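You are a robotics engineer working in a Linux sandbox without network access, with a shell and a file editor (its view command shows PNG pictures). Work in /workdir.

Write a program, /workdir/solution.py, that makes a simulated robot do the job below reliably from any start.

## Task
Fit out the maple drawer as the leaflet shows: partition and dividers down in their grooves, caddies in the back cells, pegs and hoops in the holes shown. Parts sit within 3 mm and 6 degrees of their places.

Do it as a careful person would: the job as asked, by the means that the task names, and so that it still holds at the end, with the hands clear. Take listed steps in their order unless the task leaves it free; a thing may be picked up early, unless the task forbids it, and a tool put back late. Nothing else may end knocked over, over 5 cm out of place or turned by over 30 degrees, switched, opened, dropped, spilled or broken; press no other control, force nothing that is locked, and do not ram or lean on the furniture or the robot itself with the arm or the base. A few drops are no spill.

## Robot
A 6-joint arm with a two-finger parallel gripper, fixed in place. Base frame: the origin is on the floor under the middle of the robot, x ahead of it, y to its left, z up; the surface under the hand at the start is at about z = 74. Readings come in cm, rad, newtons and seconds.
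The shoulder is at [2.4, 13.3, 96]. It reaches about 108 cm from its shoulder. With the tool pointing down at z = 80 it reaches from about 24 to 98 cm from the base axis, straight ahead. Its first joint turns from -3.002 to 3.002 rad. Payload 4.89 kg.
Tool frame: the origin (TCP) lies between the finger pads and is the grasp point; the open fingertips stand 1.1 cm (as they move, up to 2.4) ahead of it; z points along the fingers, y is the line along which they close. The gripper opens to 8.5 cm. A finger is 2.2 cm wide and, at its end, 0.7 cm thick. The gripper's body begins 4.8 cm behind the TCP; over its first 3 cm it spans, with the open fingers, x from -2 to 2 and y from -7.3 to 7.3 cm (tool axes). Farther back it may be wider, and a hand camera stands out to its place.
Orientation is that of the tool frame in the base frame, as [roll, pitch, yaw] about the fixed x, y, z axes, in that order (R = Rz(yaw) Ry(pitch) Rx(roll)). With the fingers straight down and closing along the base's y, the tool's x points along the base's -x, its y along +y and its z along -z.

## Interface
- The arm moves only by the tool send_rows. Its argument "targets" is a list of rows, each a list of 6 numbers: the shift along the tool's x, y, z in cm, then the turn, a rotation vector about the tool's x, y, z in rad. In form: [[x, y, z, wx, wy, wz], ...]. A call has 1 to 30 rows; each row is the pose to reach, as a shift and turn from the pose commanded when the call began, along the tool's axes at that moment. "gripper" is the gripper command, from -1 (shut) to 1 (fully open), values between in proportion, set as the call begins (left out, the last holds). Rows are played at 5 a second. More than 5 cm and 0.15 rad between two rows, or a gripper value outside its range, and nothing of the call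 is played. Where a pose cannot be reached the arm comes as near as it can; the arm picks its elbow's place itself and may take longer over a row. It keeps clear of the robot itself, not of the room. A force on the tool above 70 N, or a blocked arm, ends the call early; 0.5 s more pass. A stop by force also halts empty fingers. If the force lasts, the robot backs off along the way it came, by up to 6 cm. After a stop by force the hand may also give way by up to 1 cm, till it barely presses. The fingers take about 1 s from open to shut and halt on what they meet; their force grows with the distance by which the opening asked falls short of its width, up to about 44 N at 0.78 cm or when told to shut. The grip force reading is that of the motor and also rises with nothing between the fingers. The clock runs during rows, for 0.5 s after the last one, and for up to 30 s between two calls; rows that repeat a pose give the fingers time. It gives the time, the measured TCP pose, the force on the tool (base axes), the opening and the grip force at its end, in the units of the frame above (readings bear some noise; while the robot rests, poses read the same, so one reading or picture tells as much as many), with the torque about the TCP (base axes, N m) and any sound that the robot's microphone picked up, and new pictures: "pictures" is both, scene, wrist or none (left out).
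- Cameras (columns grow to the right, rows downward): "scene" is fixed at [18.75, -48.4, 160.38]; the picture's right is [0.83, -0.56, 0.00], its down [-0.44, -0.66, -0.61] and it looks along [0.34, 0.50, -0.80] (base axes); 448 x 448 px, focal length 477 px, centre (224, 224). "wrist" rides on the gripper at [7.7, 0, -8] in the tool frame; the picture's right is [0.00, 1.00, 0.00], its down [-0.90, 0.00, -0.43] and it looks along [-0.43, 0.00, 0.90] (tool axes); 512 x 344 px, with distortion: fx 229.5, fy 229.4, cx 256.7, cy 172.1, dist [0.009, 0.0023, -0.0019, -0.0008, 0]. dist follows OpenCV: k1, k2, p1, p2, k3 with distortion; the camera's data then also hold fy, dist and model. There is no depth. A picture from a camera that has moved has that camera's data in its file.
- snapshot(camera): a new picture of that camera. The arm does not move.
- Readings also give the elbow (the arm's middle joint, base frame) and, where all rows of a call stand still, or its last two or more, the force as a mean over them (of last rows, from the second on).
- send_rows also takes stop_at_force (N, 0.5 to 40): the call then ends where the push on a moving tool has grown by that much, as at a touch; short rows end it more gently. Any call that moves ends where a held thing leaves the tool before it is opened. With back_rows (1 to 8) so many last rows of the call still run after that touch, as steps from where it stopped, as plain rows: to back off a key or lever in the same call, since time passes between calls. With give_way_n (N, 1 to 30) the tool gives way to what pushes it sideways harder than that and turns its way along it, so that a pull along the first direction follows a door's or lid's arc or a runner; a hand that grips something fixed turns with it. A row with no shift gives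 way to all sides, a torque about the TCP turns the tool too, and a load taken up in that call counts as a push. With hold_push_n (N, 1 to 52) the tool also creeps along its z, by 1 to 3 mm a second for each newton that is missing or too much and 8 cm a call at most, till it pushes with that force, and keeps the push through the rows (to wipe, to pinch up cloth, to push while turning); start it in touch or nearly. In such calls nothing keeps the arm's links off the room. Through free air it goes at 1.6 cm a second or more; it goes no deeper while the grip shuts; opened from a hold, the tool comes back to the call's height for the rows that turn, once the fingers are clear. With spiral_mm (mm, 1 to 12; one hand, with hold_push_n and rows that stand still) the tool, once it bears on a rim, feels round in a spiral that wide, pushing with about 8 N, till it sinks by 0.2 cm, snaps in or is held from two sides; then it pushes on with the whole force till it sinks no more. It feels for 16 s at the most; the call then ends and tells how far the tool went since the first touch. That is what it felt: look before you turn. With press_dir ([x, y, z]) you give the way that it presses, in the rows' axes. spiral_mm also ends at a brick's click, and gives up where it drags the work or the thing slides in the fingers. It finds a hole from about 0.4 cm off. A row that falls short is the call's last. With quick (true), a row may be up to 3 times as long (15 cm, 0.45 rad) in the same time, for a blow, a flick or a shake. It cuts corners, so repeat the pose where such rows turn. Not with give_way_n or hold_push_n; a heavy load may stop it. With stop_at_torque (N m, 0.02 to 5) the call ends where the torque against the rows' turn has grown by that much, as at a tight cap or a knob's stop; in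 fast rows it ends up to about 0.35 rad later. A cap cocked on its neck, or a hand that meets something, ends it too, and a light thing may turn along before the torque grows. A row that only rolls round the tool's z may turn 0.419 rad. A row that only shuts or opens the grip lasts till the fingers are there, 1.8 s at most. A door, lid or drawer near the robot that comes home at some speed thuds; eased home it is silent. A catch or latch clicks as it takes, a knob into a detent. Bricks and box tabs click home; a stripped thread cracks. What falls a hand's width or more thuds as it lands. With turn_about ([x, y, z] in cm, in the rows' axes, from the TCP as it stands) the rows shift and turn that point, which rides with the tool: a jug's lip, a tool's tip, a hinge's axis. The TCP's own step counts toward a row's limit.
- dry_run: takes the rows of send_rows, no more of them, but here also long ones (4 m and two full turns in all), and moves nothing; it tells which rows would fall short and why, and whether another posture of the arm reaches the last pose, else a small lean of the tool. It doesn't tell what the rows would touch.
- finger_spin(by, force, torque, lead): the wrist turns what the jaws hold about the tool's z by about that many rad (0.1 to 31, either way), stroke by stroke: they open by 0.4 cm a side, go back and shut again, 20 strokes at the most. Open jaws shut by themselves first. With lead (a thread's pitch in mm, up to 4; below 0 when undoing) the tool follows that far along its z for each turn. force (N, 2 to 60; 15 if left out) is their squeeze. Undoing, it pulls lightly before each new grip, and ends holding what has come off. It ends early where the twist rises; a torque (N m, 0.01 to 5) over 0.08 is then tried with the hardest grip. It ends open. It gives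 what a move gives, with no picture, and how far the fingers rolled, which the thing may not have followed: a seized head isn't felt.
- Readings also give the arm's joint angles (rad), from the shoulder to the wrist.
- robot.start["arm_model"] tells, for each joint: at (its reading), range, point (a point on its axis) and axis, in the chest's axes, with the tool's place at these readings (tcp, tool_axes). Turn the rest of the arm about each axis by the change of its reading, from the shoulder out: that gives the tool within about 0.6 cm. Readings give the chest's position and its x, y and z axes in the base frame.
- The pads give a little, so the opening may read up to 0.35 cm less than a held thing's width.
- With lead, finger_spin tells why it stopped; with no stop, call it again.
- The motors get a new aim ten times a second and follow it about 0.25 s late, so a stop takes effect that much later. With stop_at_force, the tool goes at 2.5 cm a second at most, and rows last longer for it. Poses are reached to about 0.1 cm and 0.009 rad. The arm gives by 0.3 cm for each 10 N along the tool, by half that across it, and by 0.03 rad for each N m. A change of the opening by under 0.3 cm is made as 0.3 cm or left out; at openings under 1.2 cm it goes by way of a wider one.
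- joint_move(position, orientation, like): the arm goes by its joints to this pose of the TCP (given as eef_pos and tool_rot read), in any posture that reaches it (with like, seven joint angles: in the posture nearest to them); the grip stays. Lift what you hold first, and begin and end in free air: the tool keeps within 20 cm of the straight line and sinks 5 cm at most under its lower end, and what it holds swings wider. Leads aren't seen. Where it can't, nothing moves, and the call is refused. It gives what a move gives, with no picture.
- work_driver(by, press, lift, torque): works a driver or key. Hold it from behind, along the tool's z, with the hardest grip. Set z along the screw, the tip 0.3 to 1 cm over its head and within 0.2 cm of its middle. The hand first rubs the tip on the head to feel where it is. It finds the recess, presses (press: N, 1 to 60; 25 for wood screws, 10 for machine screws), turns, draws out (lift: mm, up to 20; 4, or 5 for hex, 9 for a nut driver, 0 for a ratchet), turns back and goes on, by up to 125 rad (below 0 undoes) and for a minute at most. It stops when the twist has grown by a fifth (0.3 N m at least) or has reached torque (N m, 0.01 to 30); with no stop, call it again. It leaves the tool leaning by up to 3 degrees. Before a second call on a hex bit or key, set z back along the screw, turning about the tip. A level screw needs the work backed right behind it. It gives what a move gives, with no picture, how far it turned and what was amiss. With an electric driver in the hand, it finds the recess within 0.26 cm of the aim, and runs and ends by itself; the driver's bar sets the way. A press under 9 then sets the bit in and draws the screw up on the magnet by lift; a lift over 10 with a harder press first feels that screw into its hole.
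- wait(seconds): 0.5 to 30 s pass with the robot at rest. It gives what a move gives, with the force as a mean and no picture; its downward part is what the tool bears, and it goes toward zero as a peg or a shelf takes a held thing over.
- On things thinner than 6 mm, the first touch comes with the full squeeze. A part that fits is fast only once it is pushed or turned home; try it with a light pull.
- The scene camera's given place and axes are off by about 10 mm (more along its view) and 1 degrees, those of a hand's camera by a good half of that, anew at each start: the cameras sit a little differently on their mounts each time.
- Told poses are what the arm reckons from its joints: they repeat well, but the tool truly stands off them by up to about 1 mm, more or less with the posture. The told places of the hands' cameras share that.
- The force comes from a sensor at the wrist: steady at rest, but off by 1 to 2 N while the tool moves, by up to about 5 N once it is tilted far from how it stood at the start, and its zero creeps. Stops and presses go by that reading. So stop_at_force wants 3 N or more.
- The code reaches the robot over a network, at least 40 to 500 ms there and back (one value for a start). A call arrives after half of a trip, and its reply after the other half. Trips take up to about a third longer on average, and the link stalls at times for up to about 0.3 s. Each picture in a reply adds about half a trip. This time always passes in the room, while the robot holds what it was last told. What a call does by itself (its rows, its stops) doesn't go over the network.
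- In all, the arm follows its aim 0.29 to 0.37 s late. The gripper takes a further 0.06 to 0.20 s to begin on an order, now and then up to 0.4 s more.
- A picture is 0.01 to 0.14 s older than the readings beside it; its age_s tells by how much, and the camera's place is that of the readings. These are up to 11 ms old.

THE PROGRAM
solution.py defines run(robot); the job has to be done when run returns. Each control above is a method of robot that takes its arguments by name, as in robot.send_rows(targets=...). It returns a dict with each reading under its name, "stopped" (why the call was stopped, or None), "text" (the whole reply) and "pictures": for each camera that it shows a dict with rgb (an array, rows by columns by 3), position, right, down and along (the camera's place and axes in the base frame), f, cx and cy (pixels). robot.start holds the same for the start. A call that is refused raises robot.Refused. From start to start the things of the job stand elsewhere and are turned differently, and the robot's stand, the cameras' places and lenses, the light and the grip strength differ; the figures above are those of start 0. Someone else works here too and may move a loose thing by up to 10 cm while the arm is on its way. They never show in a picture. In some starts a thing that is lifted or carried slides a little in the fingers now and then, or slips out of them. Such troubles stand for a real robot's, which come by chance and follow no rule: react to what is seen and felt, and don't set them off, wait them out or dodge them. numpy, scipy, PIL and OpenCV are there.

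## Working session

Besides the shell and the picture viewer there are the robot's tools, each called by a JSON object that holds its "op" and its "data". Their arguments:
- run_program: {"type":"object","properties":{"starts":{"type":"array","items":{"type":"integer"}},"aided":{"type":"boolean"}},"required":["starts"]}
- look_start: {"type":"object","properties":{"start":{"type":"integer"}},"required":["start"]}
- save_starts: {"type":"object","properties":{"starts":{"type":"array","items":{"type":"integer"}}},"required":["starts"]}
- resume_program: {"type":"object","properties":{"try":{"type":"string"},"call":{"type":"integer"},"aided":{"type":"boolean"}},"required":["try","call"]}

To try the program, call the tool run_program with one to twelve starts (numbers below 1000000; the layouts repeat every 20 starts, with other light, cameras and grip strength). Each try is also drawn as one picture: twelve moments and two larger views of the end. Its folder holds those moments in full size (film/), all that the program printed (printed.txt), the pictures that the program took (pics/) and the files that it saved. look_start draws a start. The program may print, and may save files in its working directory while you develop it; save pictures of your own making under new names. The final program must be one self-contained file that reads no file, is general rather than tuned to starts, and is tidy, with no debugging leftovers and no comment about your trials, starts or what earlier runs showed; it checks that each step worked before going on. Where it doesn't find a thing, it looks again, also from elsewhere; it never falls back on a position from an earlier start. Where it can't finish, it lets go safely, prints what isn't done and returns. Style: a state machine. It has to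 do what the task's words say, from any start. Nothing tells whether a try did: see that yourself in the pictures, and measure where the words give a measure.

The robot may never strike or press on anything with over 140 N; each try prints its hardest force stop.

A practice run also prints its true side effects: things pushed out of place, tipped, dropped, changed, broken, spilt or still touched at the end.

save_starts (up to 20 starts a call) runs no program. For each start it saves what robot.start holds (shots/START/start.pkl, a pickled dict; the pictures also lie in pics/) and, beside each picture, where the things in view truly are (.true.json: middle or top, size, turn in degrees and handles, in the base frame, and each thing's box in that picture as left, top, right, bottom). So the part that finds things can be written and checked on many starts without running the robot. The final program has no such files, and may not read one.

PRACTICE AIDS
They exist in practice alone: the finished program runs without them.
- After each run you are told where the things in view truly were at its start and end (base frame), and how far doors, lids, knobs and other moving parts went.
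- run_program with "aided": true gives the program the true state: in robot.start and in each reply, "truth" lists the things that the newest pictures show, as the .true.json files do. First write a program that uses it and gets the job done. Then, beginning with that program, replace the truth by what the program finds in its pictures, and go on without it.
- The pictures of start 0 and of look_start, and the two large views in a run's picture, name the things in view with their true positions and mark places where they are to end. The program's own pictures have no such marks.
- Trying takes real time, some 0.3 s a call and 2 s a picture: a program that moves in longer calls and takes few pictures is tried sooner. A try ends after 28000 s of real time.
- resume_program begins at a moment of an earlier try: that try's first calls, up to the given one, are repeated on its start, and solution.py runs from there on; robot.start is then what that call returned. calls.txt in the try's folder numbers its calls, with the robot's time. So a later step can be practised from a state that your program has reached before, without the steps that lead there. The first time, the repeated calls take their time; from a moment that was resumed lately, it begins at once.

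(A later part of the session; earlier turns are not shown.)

View /workdir/runs/002_start1/pics/000_scene.png

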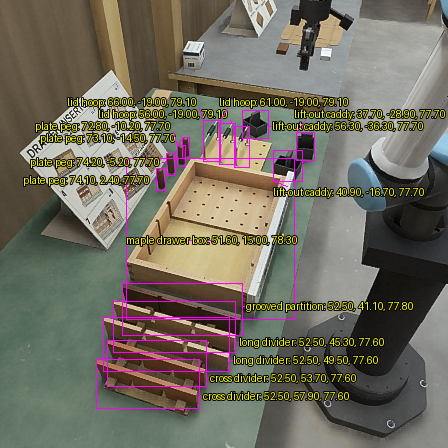

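```bash
cd /workdir; mkdir -p dev; cat > dev/mont.py <<'E'
import pickle, json, numpy as np, cv2
for name,rng in (('a',range(0,10)),('b',range(10,20))):
    ims=[];ws=[]
    for s in rng:
        d=pickle.load(open(f'shots/{s}/start.pkl','rb'))
        im=d['pictures']['scene']['rgb'][:,:,::-1].copy()
        cv2.putText(im,str(s),(5,25),0,0.9,(0,255,255),2)
        ims.append(im)
        w=d['pictures']['wrist']['rgb'][:,:,::-1].copy()
        cv2.putText(w,str(s),(5,25),0,0.9,(0,255,255),2)
        ws.append(w)
    ims+= [np.zeros_like(ims[0])]*2; ws+=[np.zeros_like(ws[0])]*2
    cv2.imwrite(f'dev/m_{name}.png',np.vstack([np.hstack(ims[i:i+4]) for i in (0,4,8)]))
    cv2.imwrite(f'dev/w_{name}.png',np.vstack([np.hstack(ws[i:i+3]) for i in (0,3,6,9)]))
for s in range(20):
    d=pickle.load(open(f'shots/{s}/start.pkl','rb'))
    t=json.load(open(f'shots/{s}/pics/000_scene.true.json'))
    print('==',s,d['eef_pos'],d['tool_rot'],d['chest position'],d['pictures']['scene']['position'],d['pictures']['scene']['f'],d['pictures']['scene']['rgb'].shape,d['pictures']['wrist']['rgb'].shape,d['pictures']['wrist']['f'])
    for x in t['things']: print('   ',x['name'],x['centre'],x['size'],x['yaw'],x['tilt'],x['foot_top_z'], {k:v for k,v in x.items() if k not in('name','centre','size','yaw','tilt','foot_top_z','box')} or '')
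E
python3 dev/mont.py
```

```text
== 0 [48.19, 25.43, 101.44] [-3.142, 0.0, -3.141] [-0.01, 0.01, 96.02] [ 18.75 -48.4  160.38] 477.1 (448, 448, 3) (344, 512, 3) 229.5
    maple drawer box [51.6, 15.0, 78.3] [43.0, 31.8, 8.6] -90.0 0 [74.0, 82.6] 
    grooved partition [52.5, 41.1, 77.8] [26.0, 1.2, 6.0] 0.0 0 [74.8, 80.8] 
    long divider [52.5, 45.3, 77.6] [26.0, 0.8, 5.6] 0.0 0 [74.8, 80.4] 
    cross divider [52.5, 53.7, 77.6] [19.6, 0.8, 5.6] 0.0 0 [74.8, 80.4] 
    long divider [52.5, 49.5, 77.6] [26.0, 0.8, 5.6] 0.0 0 [74.8, 80.4] 
    cross divider [52.5, 57.9, 77.6] [19.6, 0.8, 5.6] 0.0 0 [74.8, 80.4] 
    plate peg [32.7, 2.1, 77.7] [2.0, 2.0, 7.5] -155.0 0 [74.0, 81.5] 
    plate peg [74.6, -26.0, 77.7] [2.0, 2.0, 7.5] 91.0 0 [74.0, 81.5] 
    plate peg [69.8, -18.7, 77.7] [2.0, 2.0, 7.5] -12.0 0 [74.0, 81.5] 
    plate peg [57.9, -33.3, 75.0] [2.0, 2.0, 7.5] -1.0 90 [73.6, 76.4] 
    lid hoop [56.0, -19.0, 79.1] [14.4, 1.5, 8.9] -90.0 0 [74.6, 83.5] 
    lid hoop [61.0, -19.0, 79.1] [14.4, 1.5, 8.9] -90.0 0 [74.6, 83.5] 
    lid hoop [66.0, -19.0, 79.1] [14.4, 1.5, 8.9] -90.0 0 [74.6, 83.5] 
    lift-out caddy [37.9, -11.5, 77.7] [5.3, 7.3, 7.4] -95.0 0 [74.0, 81.4] 
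    lift-out caddy [41.4, -18.9, 77.7] [5.3, 7.3, 7.4] -89.0 0 [74.0, 81.4] 
    lift-out caddy [42.2, -30.1, 77.7] [5.3, 7.3, 7.4] -111.0 0 [74.0, 81.4] 
== 1 [40.75, -23.61, 106.67] [3.141, 0.0, -3.14] [-0.01, -0.03, 95.98] [ 29.53  83.53 150.83] 410.9 (448, 448, 3) (344, 512, 3) 229.5
    maple drawer box [51.6, 15.0, 78.3] [43.0, 31.8, 8.6] -90.0 0 [74.0, 82.6] 
    grooved partition [52.5, 41.1, 77.8] [26.0, 1.2, 6.0] 0.0 0 [74.8, 80.8] 
    long divider [52.5, 45.3, 77.6] [26.0, 0.8, 5.6] 0.0 0 [74.8, 80.4] 
    cross divider [52.5, 53.7, 77.6] [19.6, 0.8, 5.6] 0.0 0 [74.8, 80.4] 
    long divider [52.5, 49.5, 77.6] [26.0, 0.8, 5.6] 0.0 0 [74.8, 80.4] 
    cross divider [52.5, 57.9, 77.6] [19.6, 0.8, 5.6] 0.0 0 [74.8, 80.4] 
    plate peg [73.1, -14.5, 77.7] [2.0, 2.0, 7.5] -115.0 0 [74.0, 81.5] 
    plate peg [74.1, 2.4, 77.7] [2.0, 2.0, 7.5] 128.0 0 [74.0, 81.5] 
    plate peg [74.2, -5.2, 77.7] [2.0, 2.0, 7.5] 55.0 0 [74.0, 81.5] 
    plate peg [72.8, -10.2, 77.7] [2.0, 2.0, 7.5] -120.0 0 [74.0, 81.5] 
    lid hoop [56.0, -19.0, 79.1] [14.4, 1.5, 8.9] -90.0 0 [74.6, 83.5] 
    lid hoop [61.0, -19.0, 79.1] [14.4, 1.5, 8.9] -90.0 0 [74.6, 83.5] 
    lid hoop [66.0, -19.0, 79.1] [14.4, 1.5, 8.9] -90.0 0 [74.6, 83.5] 
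    lift-out caddy [56.3, -36.3, 77.7] [5.3, 7.3, 7.4] -122.0 0 [74.0, 81.4] 
    lift-out caddy [40.9, -16.7, 77.7] [5.3, 7.3, 7.4] -99.0 0 [74.0, 81.4] 
    lift-out caddy [37.7, -28.9, 77.7] [5.3, 7.3, 7.4] 9.0 0 [74.0, 81.4] 
== 2 [48.71, 32.88, 106.35] [-3.142, 0.0, 3.142] [0.0, 0.01, 96.0] [ 27.14 -79.98 189.26] 553.7 (448, 448, 3) (344, 512, 3) 229.5
    maple drawer box [60.3, 9.6, 78.3] [43.0, 31.8, 8.6] -90.0 0 [74.0, 82.6] 
    grooved partition [62.5, 36.1, 77.8] [26.0, 1.2, 6.0] 0.0 0 [74.8, 80.8] 
    long divider [62.5, 40.3, 77.6] [26.0, 0.8, 5.6] 0.0 0 [74.8, 80.4] 
    cross divider [62.5, 48.7, 77.6] [19.6, 0.8, 5.6] 0.0 0 [74.8, 80.4] 
    long divider [62.5, 44.5, 77.6] [26.0, 0.8, 5.6] 0.0 0 [74.8, 80.4] 
    cross divider [62.5, 52.9, 77.6] [19.6, 0.8, 5.6] 0.0 0 [74.8, 80.4] 
    plate peg [42.7, -15.8, 77.7] [2.0, 2.0, 7.5] 75.0 0 [74.0, 81.5] 
    plate peg [46.9, -29.3, 77.7] [2.0, 2.0, 7.5] -120.0 0 [74.0, 81.5] 
    plate peg [76.2, -39.3, 77.7] [2.0, 2.0, 7.5] -167.0 0 [74.0, 81.5] 
    plate peg [87.6, -21.6, 77.7] [2.0, 2.0, 7.5] -166.0 0 [74.0, 81.5] 
    lid hoop [66.0, -24.0, 79.1] [14.4, 1.5, 8.9] -90.0 0 [74.6, 83.5] 
    lid hoop [71.0, -24.0, 79.1] [14.4, 1.5, 8.9] -90.0 0 [74.6, 83.5] 
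    lid hoop [76.0, -24.0, 79.1] [14.4, 1.5, 8.9] -90.0 0 [74.6, 83.5] 
    lift-out caddy [51.1, -18.1, 77.7] [5.3, 7.3, 7.4] 68.0 0 [74.0, 81.4] 
    lift-out caddy [65.8, -42.2, 77.7] [5.3, 7.3, 7.4] -3.0 0 [74.0, 81.4] 
    lift-out caddy [51.1, -40.8, 77.7] [5.3, 7.3, 7.4] -3.0 0 [74.0, 81.4] 
== 3 [51.95, 18.68, 105.33] [3.142, 0.0, -3.14] [-0.0, 0.01, 95.99] [ 14.79 -47.17 166.47] 451.8 (448, 448, 3) (344, 512, 3) 229.5
    maple drawer box [54.6, 9.3, 78.3] [43.0, 31.8, 8.6] -90.0 0 [74.0, 82.6] 
    grooved partition [57.5, 36.1, 77.8] [26.0, 1.2, 6.0] 0.0 0 [74.8, 80.8] 
    long divider [57.5, 40.3, 77.6] [26.0, 0.8, 5.6] 0.0 0 [74.8, 80.4] 
    cross divider [57.5, 48.7, 77.6] [19.6, 0.8, 5.6] 0.0 0 [74.8, 80.4] 
    long divider [57.5, 44.5, 77.6] [26.0, 0.8, 5.6] 0.0 0 [74.8, 80.4] 
    cross divider [57.5, 52.9, 77.6] [19.6, 0.8, 5.6] 0.0 0 [74.8, 80.4] 
    plate peg [78.1, -9.4, 77.7] [2.0, 2.0, 7.5] 46.0 0 [74.0, 81.5] 
    plate peg [50.9, -36.0, 77.7] [2.0, 2.0, 7.5] 10.0 0 [74.0, 81.5] 
    plate peg [40.2, -35.5, 77.7] [2.0, 2.0, 7.5] 47.0 0 [74.0, 81.5] 
    plate peg [74.4, -4.7, 77.7] [2.0, 2.0, 7.5] -41.0 0 [74.0, 81.5] 
    lid hoop [61.0, -24.0, 79.1] [14.4, 1.5, 8.9] -90.0 0 [74.6, 83.5] 
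    lid hoop [66.0, -24.0, 79.1] [14.4, 1.5, 8.9] -90.0 0 [74.6, 83.5] 
    lid hoop [71.0, -24.0, 79.1] [14.4, 1.5, 8.9] -90.0 0 [74.6, 83.5] 
    lift-out caddy [47.5, -17.3, 77.7] [5.3, 7.3, 7.4] -82.0 0 [74.0, 81.4] 
    lift-out caddy [44.9, -26.8, 77.7] [5.3, 7.3, 7.4] -168.0 0 [74.0, 81.4] 
    lift-out caddy [68.6, -39.6, 77.7] [5.3, 7.3, 7.4] -142.0 0 [74.0, 81.4] 
== 4 [53.4, 17.06, 105.42] [3.142, 0.0, 3.141] [-0.0, 0.02, 96.0] [ 37.19 -59.11 165.07] 447.6 (448, 448, 3) (344, 512, 3) 229.5
    maple drawer box [71.6, 5.0, 78.3] [43.0, 31.8, 8.6] -90.0 0 [74.0, 82.6] 
    grooved partition [72.5, 31.1, 77.8] [26.0, 1.2, 6.0] 0.0 0 [74.8, 80.8] 
    long divider [72.5, 35.3, 77.6] [26.0, 0.8, 5.6] 0.0 0 [74.8, 80.4] 
    cross divider [72.5, 43.7, 77.6] [19.6, 0.8, 5.6] 0.0 0 [74.8, 80.4] 
    long divider [72.5, 39.5, 77.6] [26.0, 0.8, 5.6] 0.0 0 [74.8, 80.4] 
    cross divider [72.5, 47.9, 77.6] [19.6, 0.8, 5.6] 0.0 0 [74.8, 80.4] 
    plate peg [99.4, -26.5, 77.7] [2.0, 2.0, 7.5] 162.0 0 [74.0, 81.5] 
    plate peg [63.9, -46.9, 77.7] [2.0, 2.0, 7.5] 26.0 0 [74.0, 81.5] 
    plate peg [56.8, -32.6, 77.7] [2.0, 2.0, 7.5] -89.0 0 [74.0, 81.5] 
    plate peg [67.2, -19.5, 77.7] [2.0, 2.0, 7.5] 139.0 0 [74.0, 81.5] 
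    lid hoop [76.0, -29.0, 79.1] [14.4, 1.5, 8.9] -90.0 0 [74.6, 83.5] 
    lid hoop [81.0, -29.0, 79.1] [14.4, 1.5, 8.9] -90.0 0 [74.6, 83.5] 
    lid hoop [86.0, -29.0, 79.1] [14.4, 1.5, 8.9] -90.0 0 [74.6, 83.5] 
    lift-out caddy [58.5, -24.2, 77.7] [5.3, 7.3, 7.4] 103.0 0 [74.0, 81.4] 
    lift-out caddy [82.9, -47.2, 77.7] [5.3, 7.3, 7.4] -110.0 0 [74.0, 81.4] 
    lift-out caddy [60.9, -39.6, 77.7] [5.3, 7.3, 7.4] 52.0 0 [74.0, 81.4] 
== 5 [39.73, 24.26, 109.02] [3.14, 0.0, 3.141] [0.0, 0.03, 95.99] [  8.21 -52.62 141.79] 355.8 (448, 448, 3) (344, 512, 3) 229.5
    maple drawer box [65.6, 20.3, 78.3] [43.0, 31.8, 8.6] -92.0 0 [74.0, 82.6] 
    grooved partition [67.5, 46.1, 77.8] [26.0, 1.2, 6.0] 0.0 0 [74.8, 80.8] 
    long divider [67.5, 50.3, 77.6] [26.0, 0.8, 5.6] 0.0 0 [74.8, 80.4] 
    cross divider [67.5, 58.7, 77.6] [19.6, 0.8, 5.6] 0.0 0 [74.8, 80.4] 
    long divider [67.5, 54.5, 77.6] [26.0, 0.8, 5.6] 0.0 0 [74.8, 80.4] 
    cross divider [67.5, 62.9, 77.6] [19.6, 0.8, 5.6] 0.0 0 [74.8, 80.4] 
    plate peg [49.2, -13.7, 77.7] [2.0, 2.0, 7.5] 124.0 0 [74.0, 81.5] 
    plate peg [86.4, -16.0, 77.7] [2.0, 2.0, 7.5] 6.0 0 [74.0, 81.5] 
    plate peg [71.2, -28.6, 77.7] [2.0, 2.0, 7.5] 96.0 0 [74.0, 81.5] 
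    plate peg [72.5, -35.4, 77.7] [2.0, 2.0, 7.5] -17.0 0 [74.0, 81.5] 
    lid hoop [71.0, -14.0, 79.1] [14.4, 1.5, 8.9] -90.0 0 [74.6, 83.5] 
    lid hoop [76.0, -14.0, 79.1] [14.4, 1.5, 8.9] -90.0 0 [74.6, 83.5] 
    lid hoop [81.0, -14.0, 79.1] [14.4, 1.5, 8.9] -90.0 0 [74.6, 83.5] 
    lift-out caddy [53.0, -6.4, 77.7] [5.3, 7.3, 7.4] -96.0 0 [74.0, 81.4] 
    lift-out caddy [57.0, -18.3, 77.7] [5.3, 7.3, 7.4] -101.0 0 [74.0, 81.4] 
    lift-out caddy [53.3, -35.2, 77.7] [5.3, 7.3, 7.4] 23.0 0 [74.0, 81.4] 
== 6 [49.88, -36.49, 105.39] [-3.141, 0.0, 3.142] [-0.01, 0.02, 96.0] [ 32.47  74.95 154.03] 407.1 (448, 448, 3) (344, 512, 3) 229.5
    maple drawer box [59.4, 9.4, 78.3] [43.0, 31.8, 8.6] -91.0 0 [74.0, 82.6] 
    grooved partition [57.5, 36.1, 77.8] [26.0, 1.2, 6.0] 0.0 0 [74.8, 80.8] 
    long divider [57.5, 40.3, 77.6] [26.0, 0.8, 5.6] 0.0 0 [74.8, 80.4] 
    cross divider [57.5, 48.7, 77.6] [19.6, 0.8, 5.6] 0.0 0 [74.8, 80.4] 
    long divider [57.5, 44.5, 77.6] [26.0, 0.8, 5.6] 0.0 0 [74.8, 80.4] 
    cross divider [57.5, 52.9, 77.6] [19.6, 0.8, 5.6] 0.0 0 [74.8, 80.4] 
    plate peg [78.8, -14.7, 77.7] [2.0, 2.0, 7.5] -10.0 0 [74.0, 81.5] 
    plate peg [38.1, -23.6, 77.7] [2.0, 2.0, 7.5] -32.0 0 [74.0, 81.5] 
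    plate peg [39.8, -38.7, 77.7] [2.0, 2.0, 7.5] -52.0 0 [74.0, 81.5] 
    plate peg [83.1, -16.1, 77.7] [2.0, 2.0, 7.5] 91.0 0 [74.0, 81.5] 
    lid hoop [61.0, -24.0, 79.1] [14.4, 1.5, 8.9] -90.0 0 [74.6, 83.5] 
    lid hoop [66.0, -24.0, 79.1] [14.4, 1.5, 8.9] -90.0 0 [74.6, 83.5] 
    lid hoop [71.0, -24.0, 79.1] [14.4, 1.5, 8.9] -90.0 0 [74.6, 83.5] 
    lift-out caddy [45.0, -17.2, 77.7] [5.3, 7.3, 7.4] -79.0 0 [74.0, 81.4] 
    lift-out caddy [46.7, -26.7, 77.7] [5.3, 7.3, 7.4] -74.0 0 [74.0, 81.4] 
    lift-out caddy [47.1, -38.6, 77.7] [5.3, 7.3, 7.4] 158.0 0 [74.0, 81.4] 
== 7 [49.04, 41.97, 104.36] [-3.141, 0.0, -3.142] [-0.0, 0.01, 95.99] [ 47.27 -65.04 160.12] 403.1 (448, 448, 3) (344, 512, 3) 229.5
    maple drawer box [61.6, 10.0, 78.3] [43.0, 31.8, 8.6] -90.0 0 [74.0, 82.6] 
    grooved partition [62.5, 36.1, 77.8] [26.0, 1.2, 6.0] 0.0 0 [74.8, 80.8] 
    long divider [62.5, 40.3, 77.6] [26.0, 0.8, 5.6] 0.0 0 [74.8, 80.4] 
    cross divider [62.5, 48.7, 77.6] [19.6, 0.8, 5.6] 0.0 0 [74.8, 80.4] 
    long divider [62.5, 44.5, 77.6] [26.0, 0.8, 5.6] 0.0 0 [74.8, 80.4] 
    cross divider [62.5, 52.9, 77.6] [19.6, 0.8, 5.6] 0.0 0 [74.8, 80.4] 
    plate peg [71.6, -35.2, 77.7] [2.0, 2.0, 7.5] -167.0 0 [74.0, 81.5] 
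    plate peg [88.3, -21.4, 77.7] [2.0, 2.0, 7.5] -12.0 0 [74.0, 81.5] 
    plate peg [82.2, -5.9, 77.7] [2.0, 2.0, 7.5] -56.0 0 [74.0, 81.5] 
    plate peg [81.6, -10.8, 77.7] [2.0, 2.0, 7.5] 127.0 0 [74.0, 81.5] 
    lid hoop [66.0, -24.0, 79.1] [14.4, 1.5, 8.9] -90.0 0 [74.6, 83.5] 
    lid hoop [71.0, -24.0, 79.1] [14.4, 1.5, 8.9] -90.0 0 [74.6, 83.5] 
    lid hoop [76.0, -24.0, 79.1] [14.4, 1.5, 8.9] -90.0 0 [74.6, 83.5] 
    lift-out caddy [49.6, -18.3, 77.7] [5.3, 7.3, 7.4] -34.0 0 [74.0, 81.4] 
    lift-out caddy [65.1, -43.2, 77.7] [5.3, 7.3, 7.4] -88.0 0 [74.0, 81.4] 
    lift-out caddy [47.4, -34.5, 77.7] [5.3, 7.3, 7.4] 80.0 0 [74.0, 81.4] 
== 8 [57.52, -2.87, 106.59] [-3.14, 0.0, 3.141] [0.02, -0.02, 96.0] [ 15.91 -59.9  142.93] 364.9 (448, 448, 3) (344, 512, 3) 229.5
    maple drawer box [72.3, 5.0, 78.3] [43.0, 31.8, 8.6] 90.0 0 [74.0, 82.6] 
    grooved partition [72.5, 31.1, 77.8] [26.0, 1.2, 6.0] 0.0 0 [74.8, 80.8] 
    long divider [72.5, 35.3, 77.6] [26.0, 0.8, 5.6] 0.0 0 [74.8, 80.4] 
    cross divider [72.5, 43.7, 77.6] [19.6, 0.8, 5.6] 0.0 0 [74.8, 80.4] 
    long divider [72.5, 39.5, 77.6] [26.0, 0.8, 5.6] 0.0 0 [74.8, 80.4] 
    cross divider [72.5, 47.9, 77.6] [19.6, 0.8, 5.6] 0.0 0 [74.8, 80.4] 
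    plate peg [79.2, -43.1, 77.7] [2.0, 2.0, 7.5] -72.0 0 [74.0, 81.5] 
    plate peg [92.2, -42.0, 77.7] [2.0, 2.0, 7.5] -155.0 0 [74.0, 81.5] 
    plate peg [97.1, -13.5, 77.7] [2.0, 2.0, 7.5] -136.0 0 [74.0, 81.5] 
    plate peg [67.8, -45.1, 77.7] [2.0, 2.0, 7.5] 171.0 0 [74.0, 81.5] 
    lid hoop [76.0, -29.0, 79.1] [14.4, 1.5, 8.9] -90.0 0 [74.6, 83.5] 
    lid hoop [81.0, -29.0, 79.1] [14.4, 1.5, 8.9] -90.0 0 [74.6, 83.5] 
    lid hoop [86.0, -29.0, 79.1] [14.4, 1.5, 8.9] -90.0 0 [74.6, 83.5] 
    lift-out caddy [59.2, -20.9, 77.7] [5.3, 7.3, 7.4] -91.0 0 [74.0, 81.4] 
    lift-out caddy [61.4, -30.3, 77.7] [5.3, 7.3, 7.4] 89.0 0 [74.0, 81.4] 
    lift-out caddy [60.8, -38.3, 77.7] [5.3, 7.3, 7.4] -92.0 0 [74.0, 81.4] 
== 9 [46.25, -25.85, 100.14] [-3.141, -0.002, -3.142] [0.02, 0.01, 96.0] [ 44.44  74.78 156.7 ] 393.2 (448, 448, 3) (344, 512, 3) 229.5
    maple drawer box [60.6, 9.6, 78.3] [43.0, 31.8, 8.6] -90.0 0 [74.0, 82.6] 
    grooved partition [62.5, 36.1, 77.8] [26.0, 1.2, 6.0] 0.0 0 [74.8, 80.8] 
    long divider [62.5, 40.3, 77.6] [26.0, 0.8, 5.6] 0.0 0 [74.8, 80.4] 
    cross divider [62.5, 48.7, 77.6] [19.6, 0.8, 5.6] 0.0 0 [74.8, 80.4] 
    long divider [62.5, 44.5, 77.6] [26.0, 0.8, 5.6] 0.0 0 [74.8, 80.4] 
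    cross divider [62.5, 52.9, 77.6] [19.6, 0.8, 5.6] 0.0 0 [74.8, 80.4] 
    plate peg [83.7, -7.1, 77.7] [2.0, 2.0, 7.5] 104.0 0 [74.0, 81.5] 
    plate peg [63.4, -41.3, 77.7] [2.0, 2.0, 7.5] -73.0 0 [74.0, 81.5] 
    plate peg [58.2, -39.3, 77.7] [2.0, 2.0, 7.5] -67.0 0 [74.0, 81.5] 
    plate peg [74.0, -38.5, 75.0] [2.0, 2.0, 7.5] -179.0 90 [73.8, 76.2] 
    lid hoop [66.0, -24.0, 79.1] [14.4, 1.5, 8.9] -90.0 0 [74.6, 83.5] 
    lid hoop [71.0, -24.0, 79.1] [14.4, 1.5, 8.9] -90.0 0 [74.6, 83.5] 
    lid hoop [76.0, -24.0, 79.1] [14.4, 1.5, 8.9] -90.0 0 [74.6, 83.5] 
    lift-out caddy [50.2, -16.5, 77.7] [5.3, 7.3, 7.4] -90.0 0 [74.0, 81.4] 
    lift-out caddy [47.9, -29.5, 77.7] [5.3, 7.3, 7.4] -61.0 0 [74.0, 81.4] 
    lift-out caddy [49.0, -39.1, 77.7] [5.3, 7.3, 7.4] -72.0 0 [74.0, 81.4] 
== 10 [54.83, 11.52, 100.63] [-3.141, 0.0, -3.14] [-0.01, -0.01, 95.99] [  7.95 -60.35 149.26] 395.9 (448, 448, 3) (344, 512, 3) 229.5
    maple drawer box [56.6, 10.0, 78.3] [43.0, 31.8, 8.6] -90.0 0 [74.0, 82.6] 
    grooved partition [57.5, 36.1, 77.8] [26.0, 1.2, 6.0] 0.0 0 [74.8, 80.8] 
    long divider [57.5, 40.3, 77.6] [26.0, 0.8, 5.6] 0.0 0 [74.8, 80.4] 
    cross divider [57.5, 48.7, 77.6] [19.6, 0.8, 5.6] 0.0 0 [74.8, 80.4] 
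    long divider [57.5, 44.5, 77.6] [26.0, 0.8, 5.6] 0.0 0 [74.8, 80.4] 
    cross divider [57.5, 52.9, 77.6] [19.6, 0.8, 5.6] 0.0 0 [74.8, 80.4] 
    plate peg [47.3, -41.3, 77.7] [2.0, 2.0, 7.5] -63.0 0 [74.0, 81.5] 
    plate peg [78.5, -1.1, 77.7] [2.0, 2.0, 7.5] -114.0 0 [74.0, 81.5] 
    plate peg [80.4, -26.9, 77.7] [2.0, 2.0, 7.5] -55.0 0 [74.0, 81.5] 
    plate peg [78.8, -10.2, 77.7] [2.0, 2.0, 7.5] 153.0 0 [74.0, 81.5] 
    lid hoop [61.0, -24.0, 79.1] [14.4, 1.5, 8.9] -90.0 0 [74.6, 83.5] 
    lid hoop [66.0, -24.0, 79.1] [14.4, 1.5, 8.9] -90.0 0 [74.6, 83.5] 
    lid hoop [71.0, -24.0, 79.1] [14.4, 1.5, 8.9] -90.0 0 [74.6, 83.5] 
    lift-out caddy [45.2, -16.5, 77.7] [5.3, 7.3, 7.4] -90.0 0 [74.0, 81.4] 
    lift-out caddy [42.9, -26.6, 77.7] [5.3, 7.3, 7.4] -105.0 0 [74.0, 81.4] 
    lift-out caddy [60.1, -43.9, 77.7] [5.3, 7.3, 7.4] -65.0 0 [74.0, 81.4] 
== 11 [53.87, 15.48, 108.5] [3.141, 0.0, -3.142] [-0.0, 0.01, 96.01] [ 14.31  96.85 174.63] 615.4 (448, 448, 3) (344, 512, 3) 229.5
    maple drawer box [60.8, 4.7, 78.3] [43.0, 31.8, 8.6] -90.0 0 [74.0, 82.6] 
    grooved partition [62.5, 31.1, 77.8] [26.0, 1.2, 6.0] 0.0 0 [74.8, 80.8] 
    long divider [62.5, 35.3, 77.6] [26.0, 0.8, 5.6] 0.0 0 [74.8, 80.4] 
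    cross divider [62.5, 43.7, 77.6] [19.6, 0.8, 5.6] 0.0 0 [74.8, 80.4] 
    long divider [62.5, 39.5, 77.6] [26.0, 0.8, 5.6] 0.0 0 [74.8, 80.4] 
    cross divider [62.5, 47.9, 77.6] [19.6, 0.8, 5.6] 0.0 0 [74.8, 80.4] 
    plate peg [53.3, -48.0, 77.7] [2.0, 2.0, 7.5] -179.0 0 [74.0, 81.5] 
    plate peg [91.6, -27.1, 77.7] [2.0, 2.0, 7.5] 52.0 0 [74.0, 81.5] 
    plate peg [56.4, -43.4, 77.7] [2.0, 2.0, 7.5] 103.0 0 [74.0, 81.5] 
    plate peg [70.8, -44.3, 77.7] [2.0, 2.0, 7.5] 106.0 0 [74.0, 81.5] 
    lid hoop [66.0, -29.0, 79.1] [14.4, 1.5, 8.9] -90.0 0 [74.6, 83.5] 
    lid hoop [71.0, -29.0, 79.1] [14.4, 1.5, 8.9] -90.0 0 [74.6, 83.5] 
    lid hoop [76.0, -29.0, 79.1] [14.4, 1.5, 8.9] -90.0 0 [74.6, 83.5] 
    lift-out caddy [49.9, -22.1, 77.7] [5.3, 7.3, 7.4] -81.0 0 [74.0, 81.4] 
    lift-out caddy [48.0, -30.5, 77.7] [5.3, 7.3, 7.4] 75.0 0 [74.0, 81.4] 
    lift-out caddy [45.8, -40.2, 77.7] [5.3, 7.3, 7.4] 147.0 0 [74.0, 81.4] 
== 12 [40.47, -29.17, 108.14] [3.141, 0.0, -3.14] [-0.0, 0.0, 95.99] [ 38.86  91.38 151.46] 408.8 (448, 448, 3) (344, 512, 3) 229.5
    maple drawer box [59.6, 20.7, 78.3] [43.0, 31.8, 8.6] -89.0 0 [74.0, 82.6] 
    grooved partition [62.5, 46.1, 77.8] [26.0, 1.2, 6.0] 0.0 0 [74.8, 80.8] 
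    long divider [62.5, 50.3, 77.6] [26.0, 0.8, 5.6] 0.0 0 [74.8, 80.4] 
    cross divider [62.5, 58.7, 77.6] [19.6, 0.8, 5.6] 0.0 0 [74.8, 80.4] 
    long divider [62.5, 54.5, 77.6] [26.0, 0.8, 5.6] 0.0 0 [74.8, 80.4] 
    cross divider [62.5, 62.9, 77.6] [19.6, 0.8, 5.6] 0.0 0 [74.8, 80.4] 
    plate peg [44.8, -5.5, 77.7] [2.0, 2.0, 7.5] 86.0 0 [74.0, 81.5] 
    plate peg [84.5, -14.2, 77.7] [2.0, 2.0, 7.5] 34.0 0 [74.0, 81.5] 
    plate peg [56.0, -16.0, 77.7] [2.0, 2.0, 7.5] -169.0 0 [74.0, 81.5] 
    plate peg [63.0, -28.7, 77.7] [2.0, 2.0, 7.5] 20.0 0 [74.0, 81.5] 
    lid hoop [66.0, -14.0, 79.1] [14.4, 1.5, 8.9] -90.0 0 [74.6, 83.5] 
    lid hoop [71.0, -14.0, 79.1] [14.4, 1.5, 8.9] -90.0 0 [74.6, 83.5] 
    lid hoop [76.0, -14.0, 79.1] [14.4, 1.5, 8.9] -90.0 0 [74.6, 83.5] 
    lift-out caddy [52.4, -7.4, 77.7] [5.3, 7.3, 7.4] -86.0 0 [74.0, 81.4] 
    lift-out caddy [47.2, -21.9, 77.7] [5.3, 7.3, 7.4] 101.0 0 [74.0, 81.4] 
    lift-out caddy [54.8, -33.4, 77.7] [5.3, 7.3, 7.4] -149.0 0 [74.0, 81.4] 
== 13 [56.02, 2.17, 105.97] [3.141, 0.002, 3.14] [-0.0, 0.01, 96.0] [ 45.29 -57.46 175.66] 419.3 (448, 448, 3) (344, 512, 3) 229.5
    maple drawer box [64.7, 10.1, 78.3] [43.0, 31.8, 8.6] -92.0 0 [74.0, 82.6] 
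    grooved partition [67.5, 36.1, 77.8] [26.0, 1.2, 6.0] 0.0 0 [74.8, 80.8] 
    long divider [67.5, 40.3, 77.6] [26.0, 0.8, 5.6] 0.0 0 [74.8, 80.4] 
    cross divider [67.5, 48.7, 77.6] [19.6, 0.8, 5.6] 0.0 0 [74.8, 80.4] 
    long divider [67.5, 44.5, 77.6] [26.0, 0.8, 5.6] 0.0 0 [74.8, 80.4] 
    cross divider [67.5, 52.9, 77.6] [19.6, 0.8, 5.6] 0.0 0 [74.8, 80.4] 
    plate peg [52.4, -34.0, 77.7] [2.0, 2.0, 7.5] 161.0 0 [74.0, 81.5] 
    plate peg [57.3, -33.9, 77.7] [2.0, 2.0, 7.5] 57.0 0 [74.0, 81.5] 
    plate peg [52.1, -38.8, 77.7] [2.0, 2.0, 7.5] 133.0 0 [74.0, 81.5] 
    plate peg [61.4, -43.1, 77.7] [2.0, 2.0, 7.5] 38.0 0 [74.0, 81.5] 
    lid hoop [71.0, -24.0, 79.1] [14.4, 1.5, 8.9] -90.0 0 [74.6, 83.5] 
    lid hoop [76.0, -24.0, 79.1] [14.4, 1.5, 8.9] -90.0 0 [74.6, 83.5] 
    lid hoop [81.0, -24.0, 79.1] [14.4, 1.5, 8.9] -90.0 0 [74.6, 83.5] 
    lift-out caddy [55.0, -17.5, 77.7] [5.3, 7.3, 7.4] -95.0 0 [74.0, 81.4] 
    lift-out caddy [55.2, -24.8, 77.7] [5.3, 7.3, 7.4] -90.0 0 [74.0, 81.4] 
    lift-out caddy [86.8, -38.2, 77.7] [5.3, 7.3, 7.4] 138.0 0 [74.0, 81.4] 
== 14 [44.11, -25.37, 108.1] [-3.14, 0.0, -3.142] [-0.01, 0.01, 95.98] [ 19.16  78.   149.86] 403.0 (448, 448, 3) (344, 512, 3) 229.5
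    maple drawer box [61.5, 14.7, 78.3] [43.0, 31.8, 8.6] -87.0 0 [74.0, 82.6] 
    grooved partition [67.5, 41.1, 77.8] [26.0, 1.2, 6.0] 0.0 0 [74.8, 80.8] 
    long divider [67.5, 45.3, 77.6] [26.0, 0.8, 5.6] 0.0 0 [74.8, 80.4] 
    cross divider [67.5, 53.7, 77.6] [19.6, 0.8, 5.6] 0.0 0 [74.8, 80.4] 
    long divider [67.5, 49.5, 77.6] [26.0, 0.8, 5.6] 0.0 0 [74.8, 80.4] 
    cross divider [67.5, 57.9, 77.6] [19.6, 0.8, 5.6] 0.0 0 [74.8, 80.4] 
    plate peg [49.9, -20.5, 77.7] [2.0, 2.0, 7.5] -124.0 0 [74.0, 81.5] 
    plate peg [57.7, -19.7, 77.7] [2.0, 2.0, 7.5] 123.0 0 [74.0, 81.5] 
    plate peg [58.8, -15.3, 77.7] [2.0, 2.0, 7.5] 83.0 0 [74.0, 81.5] 
    plate peg [54.8, -14.9, 77.7] [2.0, 2.0, 7.5] -41.0 0 [74.0, 81.5] 
    lid hoop [71.0, -19.0, 79.1] [14.4, 1.5, 8.9] -90.0 0 [74.6, 83.5] 
    lid hoop [76.0, -19.0, 79.1] [14.4, 1.5, 8.9] -90.0 0 [74.6, 83.5] 
    lid hoop [81.0, -19.0, 79.1] [14.4, 1.5, 8.9] -90.0 0 [74.6, 83.5] 
    lift-out caddy [53.5, -39.9, 77.7] [5.3, 7.3, 7.4] -151.0 0 [74.0, 81.4] 
    lift-out caddy [64.2, -36.1, 77.7] [5.3, 7.3, 7.4] 33.0 0 [74.0, 81.4] 
    lift-out caddy [53.3, -27.8, 77.7] [5.3, 7.3, 7.4] 0.0 0 [74.0, 81.4] 
== 15 [54.54, -10.85, 103.78] [-3.142, 0.0, -3.141] [-0.0, -0.0, 96.0] [ 41.3   70.99 167.61] 383.3 (448, 448, 3) (344, 512, 3) 229.5
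    maple drawer box [61.0, 20.1, 78.3] [43.0, 31.8, 8.6] -86.0 0 [74.0, 82.6] 
    grooved partition [62.5, 46.1, 77.8] [26.0, 1.2, 6.0] 0.0 0 [74.8, 80.8] 
    long divider [62.5, 50.3, 77.6] [26.0, 0.8, 5.6] 0.0 0 [74.8, 80.4] 
    cross divider [62.5, 58.7, 77.6] [19.6, 0.8, 5.6] 0.0 0 [74.8, 80.4] 
    long divider [62.5, 54.5, 77.6] [26.0, 0.8, 5.6] 0.0 0 [74.8, 80.4] 
    cross divider [62.5, 62.9, 77.6] [19.6, 0.8, 5.6] 0.0 0 [74.8, 80.4] 
    plate peg [49.4, -28.4, 77.7] [2.0, 2.0, 7.5] 84.0 0 [74.0, 81.5] 
    plate peg [82.0, -5.7, 77.7] [2.0, 2.0, 7.5] -4.0 0 [74.0, 81.5] 
    plate peg [56.8, -13.4, 77.7] [2.0, 2.0, 7.5] 123.0 0 [74.0, 81.5] 
    plate peg [66.7, -27.5, 75.0] [2.0, 2.0, 7.5] 151.0 90 [73.6, 76.4] 
    lid hoop [66.0, -14.0, 79.1] [14.4, 1.5, 8.9] -90.0 0 [74.6, 83.5] 
    lid hoop [71.0, -14.0, 79.1] [14.4, 1.5, 8.9] -90.0 0 [74.6, 83.5] 
    lid hoop [76.0, -14.0, 79.1] [14.4, 1.5, 8.9] -90.0 0 [74.6, 83.5] 
    lift-out caddy [89.9, -6.4, 77.7] [5.3, 7.3, 7.4] 15.0 0 [74.0, 81.4] 
    lift-out caddy [46.3, -14.4, 77.7] [5.3, 7.3, 7.4] -90.0 0 [74.0, 81.4] 
    lift-out caddy [68.0, -33.2, 77.7] [5.3, 7.3, 7.4] -53.0 0 [74.0, 81.4] 
== 16 [33.56, -40.84, 110.68] [-3.14, 0.0, -3.141] [0.03, -0.0, 95.99] [ 14.05  61.   153.47] 445.1 (448, 448, 3) (344, 512, 3) 229.5
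    maple drawer box [56.9, 5.0, 78.3] [43.0, 31.8, 8.6] -92.0 0 [74.0, 82.6] 
    grooved partition [57.5, 31.1, 77.8] [26.0, 1.2, 6.0] 0.0 0 [74.8, 80.8] 
    long divider [57.5, 35.3, 77.6] [26.0, 0.8, 5.6] 0.0 0 [74.8, 80.4] 
    cross divider [57.5, 43.7, 77.6] [19.6, 0.8, 5.6] 0.0 0 [74.8, 80.4] 
    long divider [57.5, 39.5, 77.6] [26.0, 0.8, 5.6] 0.0 0 [74.8, 80.4] 
    cross divider [57.5, 47.9, 77.6] [19.6, 0.8, 5.6] 0.0 0 [74.8, 80.4] 
    plate peg [36.7, -10.4, 77.7] [2.0, 2.0, 7.5] -41.0 0 [74.0, 81.5] 
    plate peg [84.9, -24.9, 77.7] [2.0, 2.0, 7.5] -84.0 0 [74.0, 81.5] 
    plate peg [76.5, 2.4, 77.7] [2.0, 2.0, 7.5] -109.0 0 [74.0, 81.5] 
    plate peg [78.8, -19.5, 77.7] [2.0, 2.0, 7.5] 5.0 0 [74.0, 81.5] 
    lid hoop [61.0, -29.0, 79.1] [14.4, 1.5, 8.9] -90.0 0 [74.6, 83.5] 
    lid hoop [66.0, -29.0, 79.1] [14.4, 1.5, 8.9] -90.0 0 [74.6, 83.5] 
    lid hoop [71.0, -29.0, 79.1] [14.4, 1.5, 8.9] -90.0 0 [74.6, 83.5] 
    lift-out caddy [44.1, -23.0, 77.7] [5.3, 7.3, 7.4] -86.0 0 [74.0, 81.4] 
    lift-out caddy [45.2, -31.8, 77.7] [5.3, 7.3, 7.4] 73.0 0 [74.0, 81.4] 
    lift-out caddy [48.5, -41.8, 77.7] [5.3, 7.3, 7.4] -118.0 0 [74.0, 81.4] 
== 17 [55.0, 10.7, 101.61] [-3.141, 0.0, -3.141] [-0.01, 0.01, 96.01] [ 13.53  62.65 164.54] 423.2 (448, 448, 3) (344, 512, 3) 229.5
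    maple drawer box [53.2, 9.9, 78.3] [43.0, 31.8, 8.6] -91.0 0 [74.0, 82.6] 
    grooved partition [52.5, 36.1, 77.8] [26.0, 1.2, 6.0] 0.0 0 [74.8, 80.8] 
    long divider [52.5, 40.3, 77.6] [26.0, 0.8, 5.6] 0.0 0 [74.8, 80.4] 
    cross divider [52.5, 48.7, 77.6] [19.6, 0.8, 5.6] 0.0 0 [74.8, 80.4] 
    long divider [52.5, 44.5, 77.6] [26.0, 0.8, 5.6] 0.0 0 [74.8, 80.4] 
    cross divider [52.5, 52.9, 77.6] [19.6, 0.8, 5.6] 0.0 0 [74.8, 80.4] 
    plate peg [73.8, -23.3, 77.7] [2.0, 2.0, 7.5] -75.0 0 [74.0, 81.5] 
    plate peg [36.8, -15.6, 77.7] [2.0, 2.0, 7.5] -174.0 0 [74.0, 81.5] 
    plate peg [42.0, -15.1, 77.7] [2.0, 2.0, 7.5] 166.0 0 [74.0, 81.5] 
    plate peg [46.8, -18.6, 77.7] [2.0, 2.0, 7.5] 38.0 0 [74.0, 81.5] 
    lid hoop [56.0, -24.0, 79.1] [14.4, 1.5, 8.9] -90.0 0 [74.6, 83.5] 
    lid hoop [61.0, -24.0, 79.1] [14.4, 1.5, 8.9] -90.0 0 [74.6, 83.5] 
    lid hoop [66.0, -24.0, 79.1] [14.4, 1.5, 8.9] -90.0 0 [74.6, 83.5] 
    lift-out caddy [38.1, -34.2, 77.7] [5.3, 7.3, 7.4] -73.0 0 [74.0, 81.4] 
    lift-out caddy [37.4, -24.7, 77.7] [5.3, 7.3, 7.4] -108.0 0 [74.0, 81.4] 
    lift-out caddy [60.9, -41.1, 77.7] [5.3, 7.3, 7.4] -124.0 0 [74.0, 81.4] 
== 18 [58.95, -6.37, 103.29] [-3.141, 0.0, 3.14] [0.0, 0.01, 95.99] [ 60.86  86.36 140.3 ] 445.8 (448, 448, 3) (344, 512, 3) 229.5
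    maple drawer box [71.6, 5.0, 78.3] [43.0, 31.8, 8.6] -90.0 0 [74.0, 82.6] 
    grooved partition [72.5, 31.1, 77.8] [26.0, 1.2, 6.0] 0.0 0 [74.8, 80.8] 
    long divider [72.5, 35.3, 77.6] [26.0, 0.8, 5.6] 0.0 0 [74.8, 80.4] 
    cross divider [72.5, 43.7, 77.6] [19.6, 0.8, 5.6] 0.0 0 [74.8, 80.4] 
    long divider [72.5, 39.5, 77.6] [26.0, 0.8, 5.6] 0.0 0 [74.8, 80.4] 
    cross divider [72.5, 47.9, 77.6] [19.6, 0.8, 5.6] 0.0 0 [74.8, 80.4] 
    plate peg [91.3, 11.7, 77.7] [2.0, 2.0, 7.5] 116.0 0 [74.0, 81.5] 
    plate peg [52.3, -9.7, 77.7] [2.0, 2.0, 7.5] -150.0 0 [74.0, 81.5] 
    plate peg [72.8, -45.2, 77.7] [2.0, 2.0, 7.5] 149.0 0 [74.0, 81.5] 
    plate peg [54.6, -41.3, 77.7] [2.0, 2.0, 7.5] 134.0 0 [74.0, 81.5] 
    lid hoop [76.0, -29.0, 79.1] [14.4, 1.5, 8.9] -90.0 0 [74.6, 83.5] 
    lid hoop [81.0, -29.0, 79.1] [14.4, 1.5, 8.9] -90.0 0 [74.6, 83.5] 
    lid hoop [86.0, -29.0, 79.1] [14.4, 1.5, 8.9] -90.0 0 [74.6, 83.5] 
    lift-out caddy [59.2, -21.1, 77.7] [5.3, 7.3, 7.4] -85.0 0 [74.0, 81.4] 
    lift-out caddy [60.6, -29.9, 77.7] [5.3, 7.3, 7.4] -10.0 0 [74.0, 81.4] 
    lift-out caddy [63.5, -42.9, 77.7] [5.3, 7.3, 7.4] -78.0 0 [74.0, 81.4] 
== 19 [42.67, 20.36, 107.27] [-3.141, 0.002, -3.142] [0.01, -0.0, 96.0] [-24.85 -82.03 168.62] 534.5 (448, 448, 3) (344, 512, 3) 229.5
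    maple drawer box [50.5, 10.4, 78.3] [43.0, 31.8, 8.6] -90.0 0 [74.0, 82.6] 
    grooved partition [52.5, 36.1, 77.8] [26.0, 1.2, 6.0] 0.0 0 [74.8, 80.8] 
    long divider [52.5, 40.3, 77.6] [26.0, 0.8, 5.6] 0.0 0 [74.8, 80.4] 
    cross divider [52.5, 48.7, 77.6] [19.6, 0.8, 5.6] 0.0 0 [74.8, 80.4] 
    long divider [52.5, 44.5, 77.6] [26.0, 0.8, 5.6] 0.0 0 [74.8, 80.4] 
    cross divider [52.5, 52.9, 77.6] [19.6, 0.8, 5.6] 0.0 0 [74.8, 80.4] 
    plate peg [72.0, 5.3, 77.7] [2.0, 2.0, 7.5] -151.0 0 [74.0, 81.5] 
    plate peg [42.4, -18.6, 77.7] [2.0, 2.0, 7.5] 60.0 0 [74.0, 81.5] 
    plate peg [40.0, -24.7, 77.7] [2.0, 2.0, 7.5] 149.0 0 [74.0, 81.5] 
    plate peg [34.3, -27.8, 77.7] [2.0, 2.0, 7.5] -132.0 0 [74.0, 81.5] 
    lid hoop [56.0, -24.0, 79.1] [14.4, 1.5, 8.9] -90.0 0 [74.6, 83.5] 
    lid hoop [61.0, -24.0, 79.1] [14.4, 1.5, 8.9] -90.0 0 [74.6, 83.5] 
    lid hoop [66.0, -24.0, 79.1] [14.4, 1.5, 8.9] -90.0 0 [74.6, 83.5] 
    lift-out caddy [36.7, -17.0, 77.7] [5.3, 7.3, 7.4] 2.0 0 [74.0, 81.4] 
    lift-out caddy [38.8, -34.9, 77.7] [5.3, 7.3, 7.4] 93.0 0 [74.0, 81.4] 
    lift-out caddy [58.5, -41.3, 77.7] [5.3, 7.3, 7.4] -51.0 0 [74.0, 81.4] 
```

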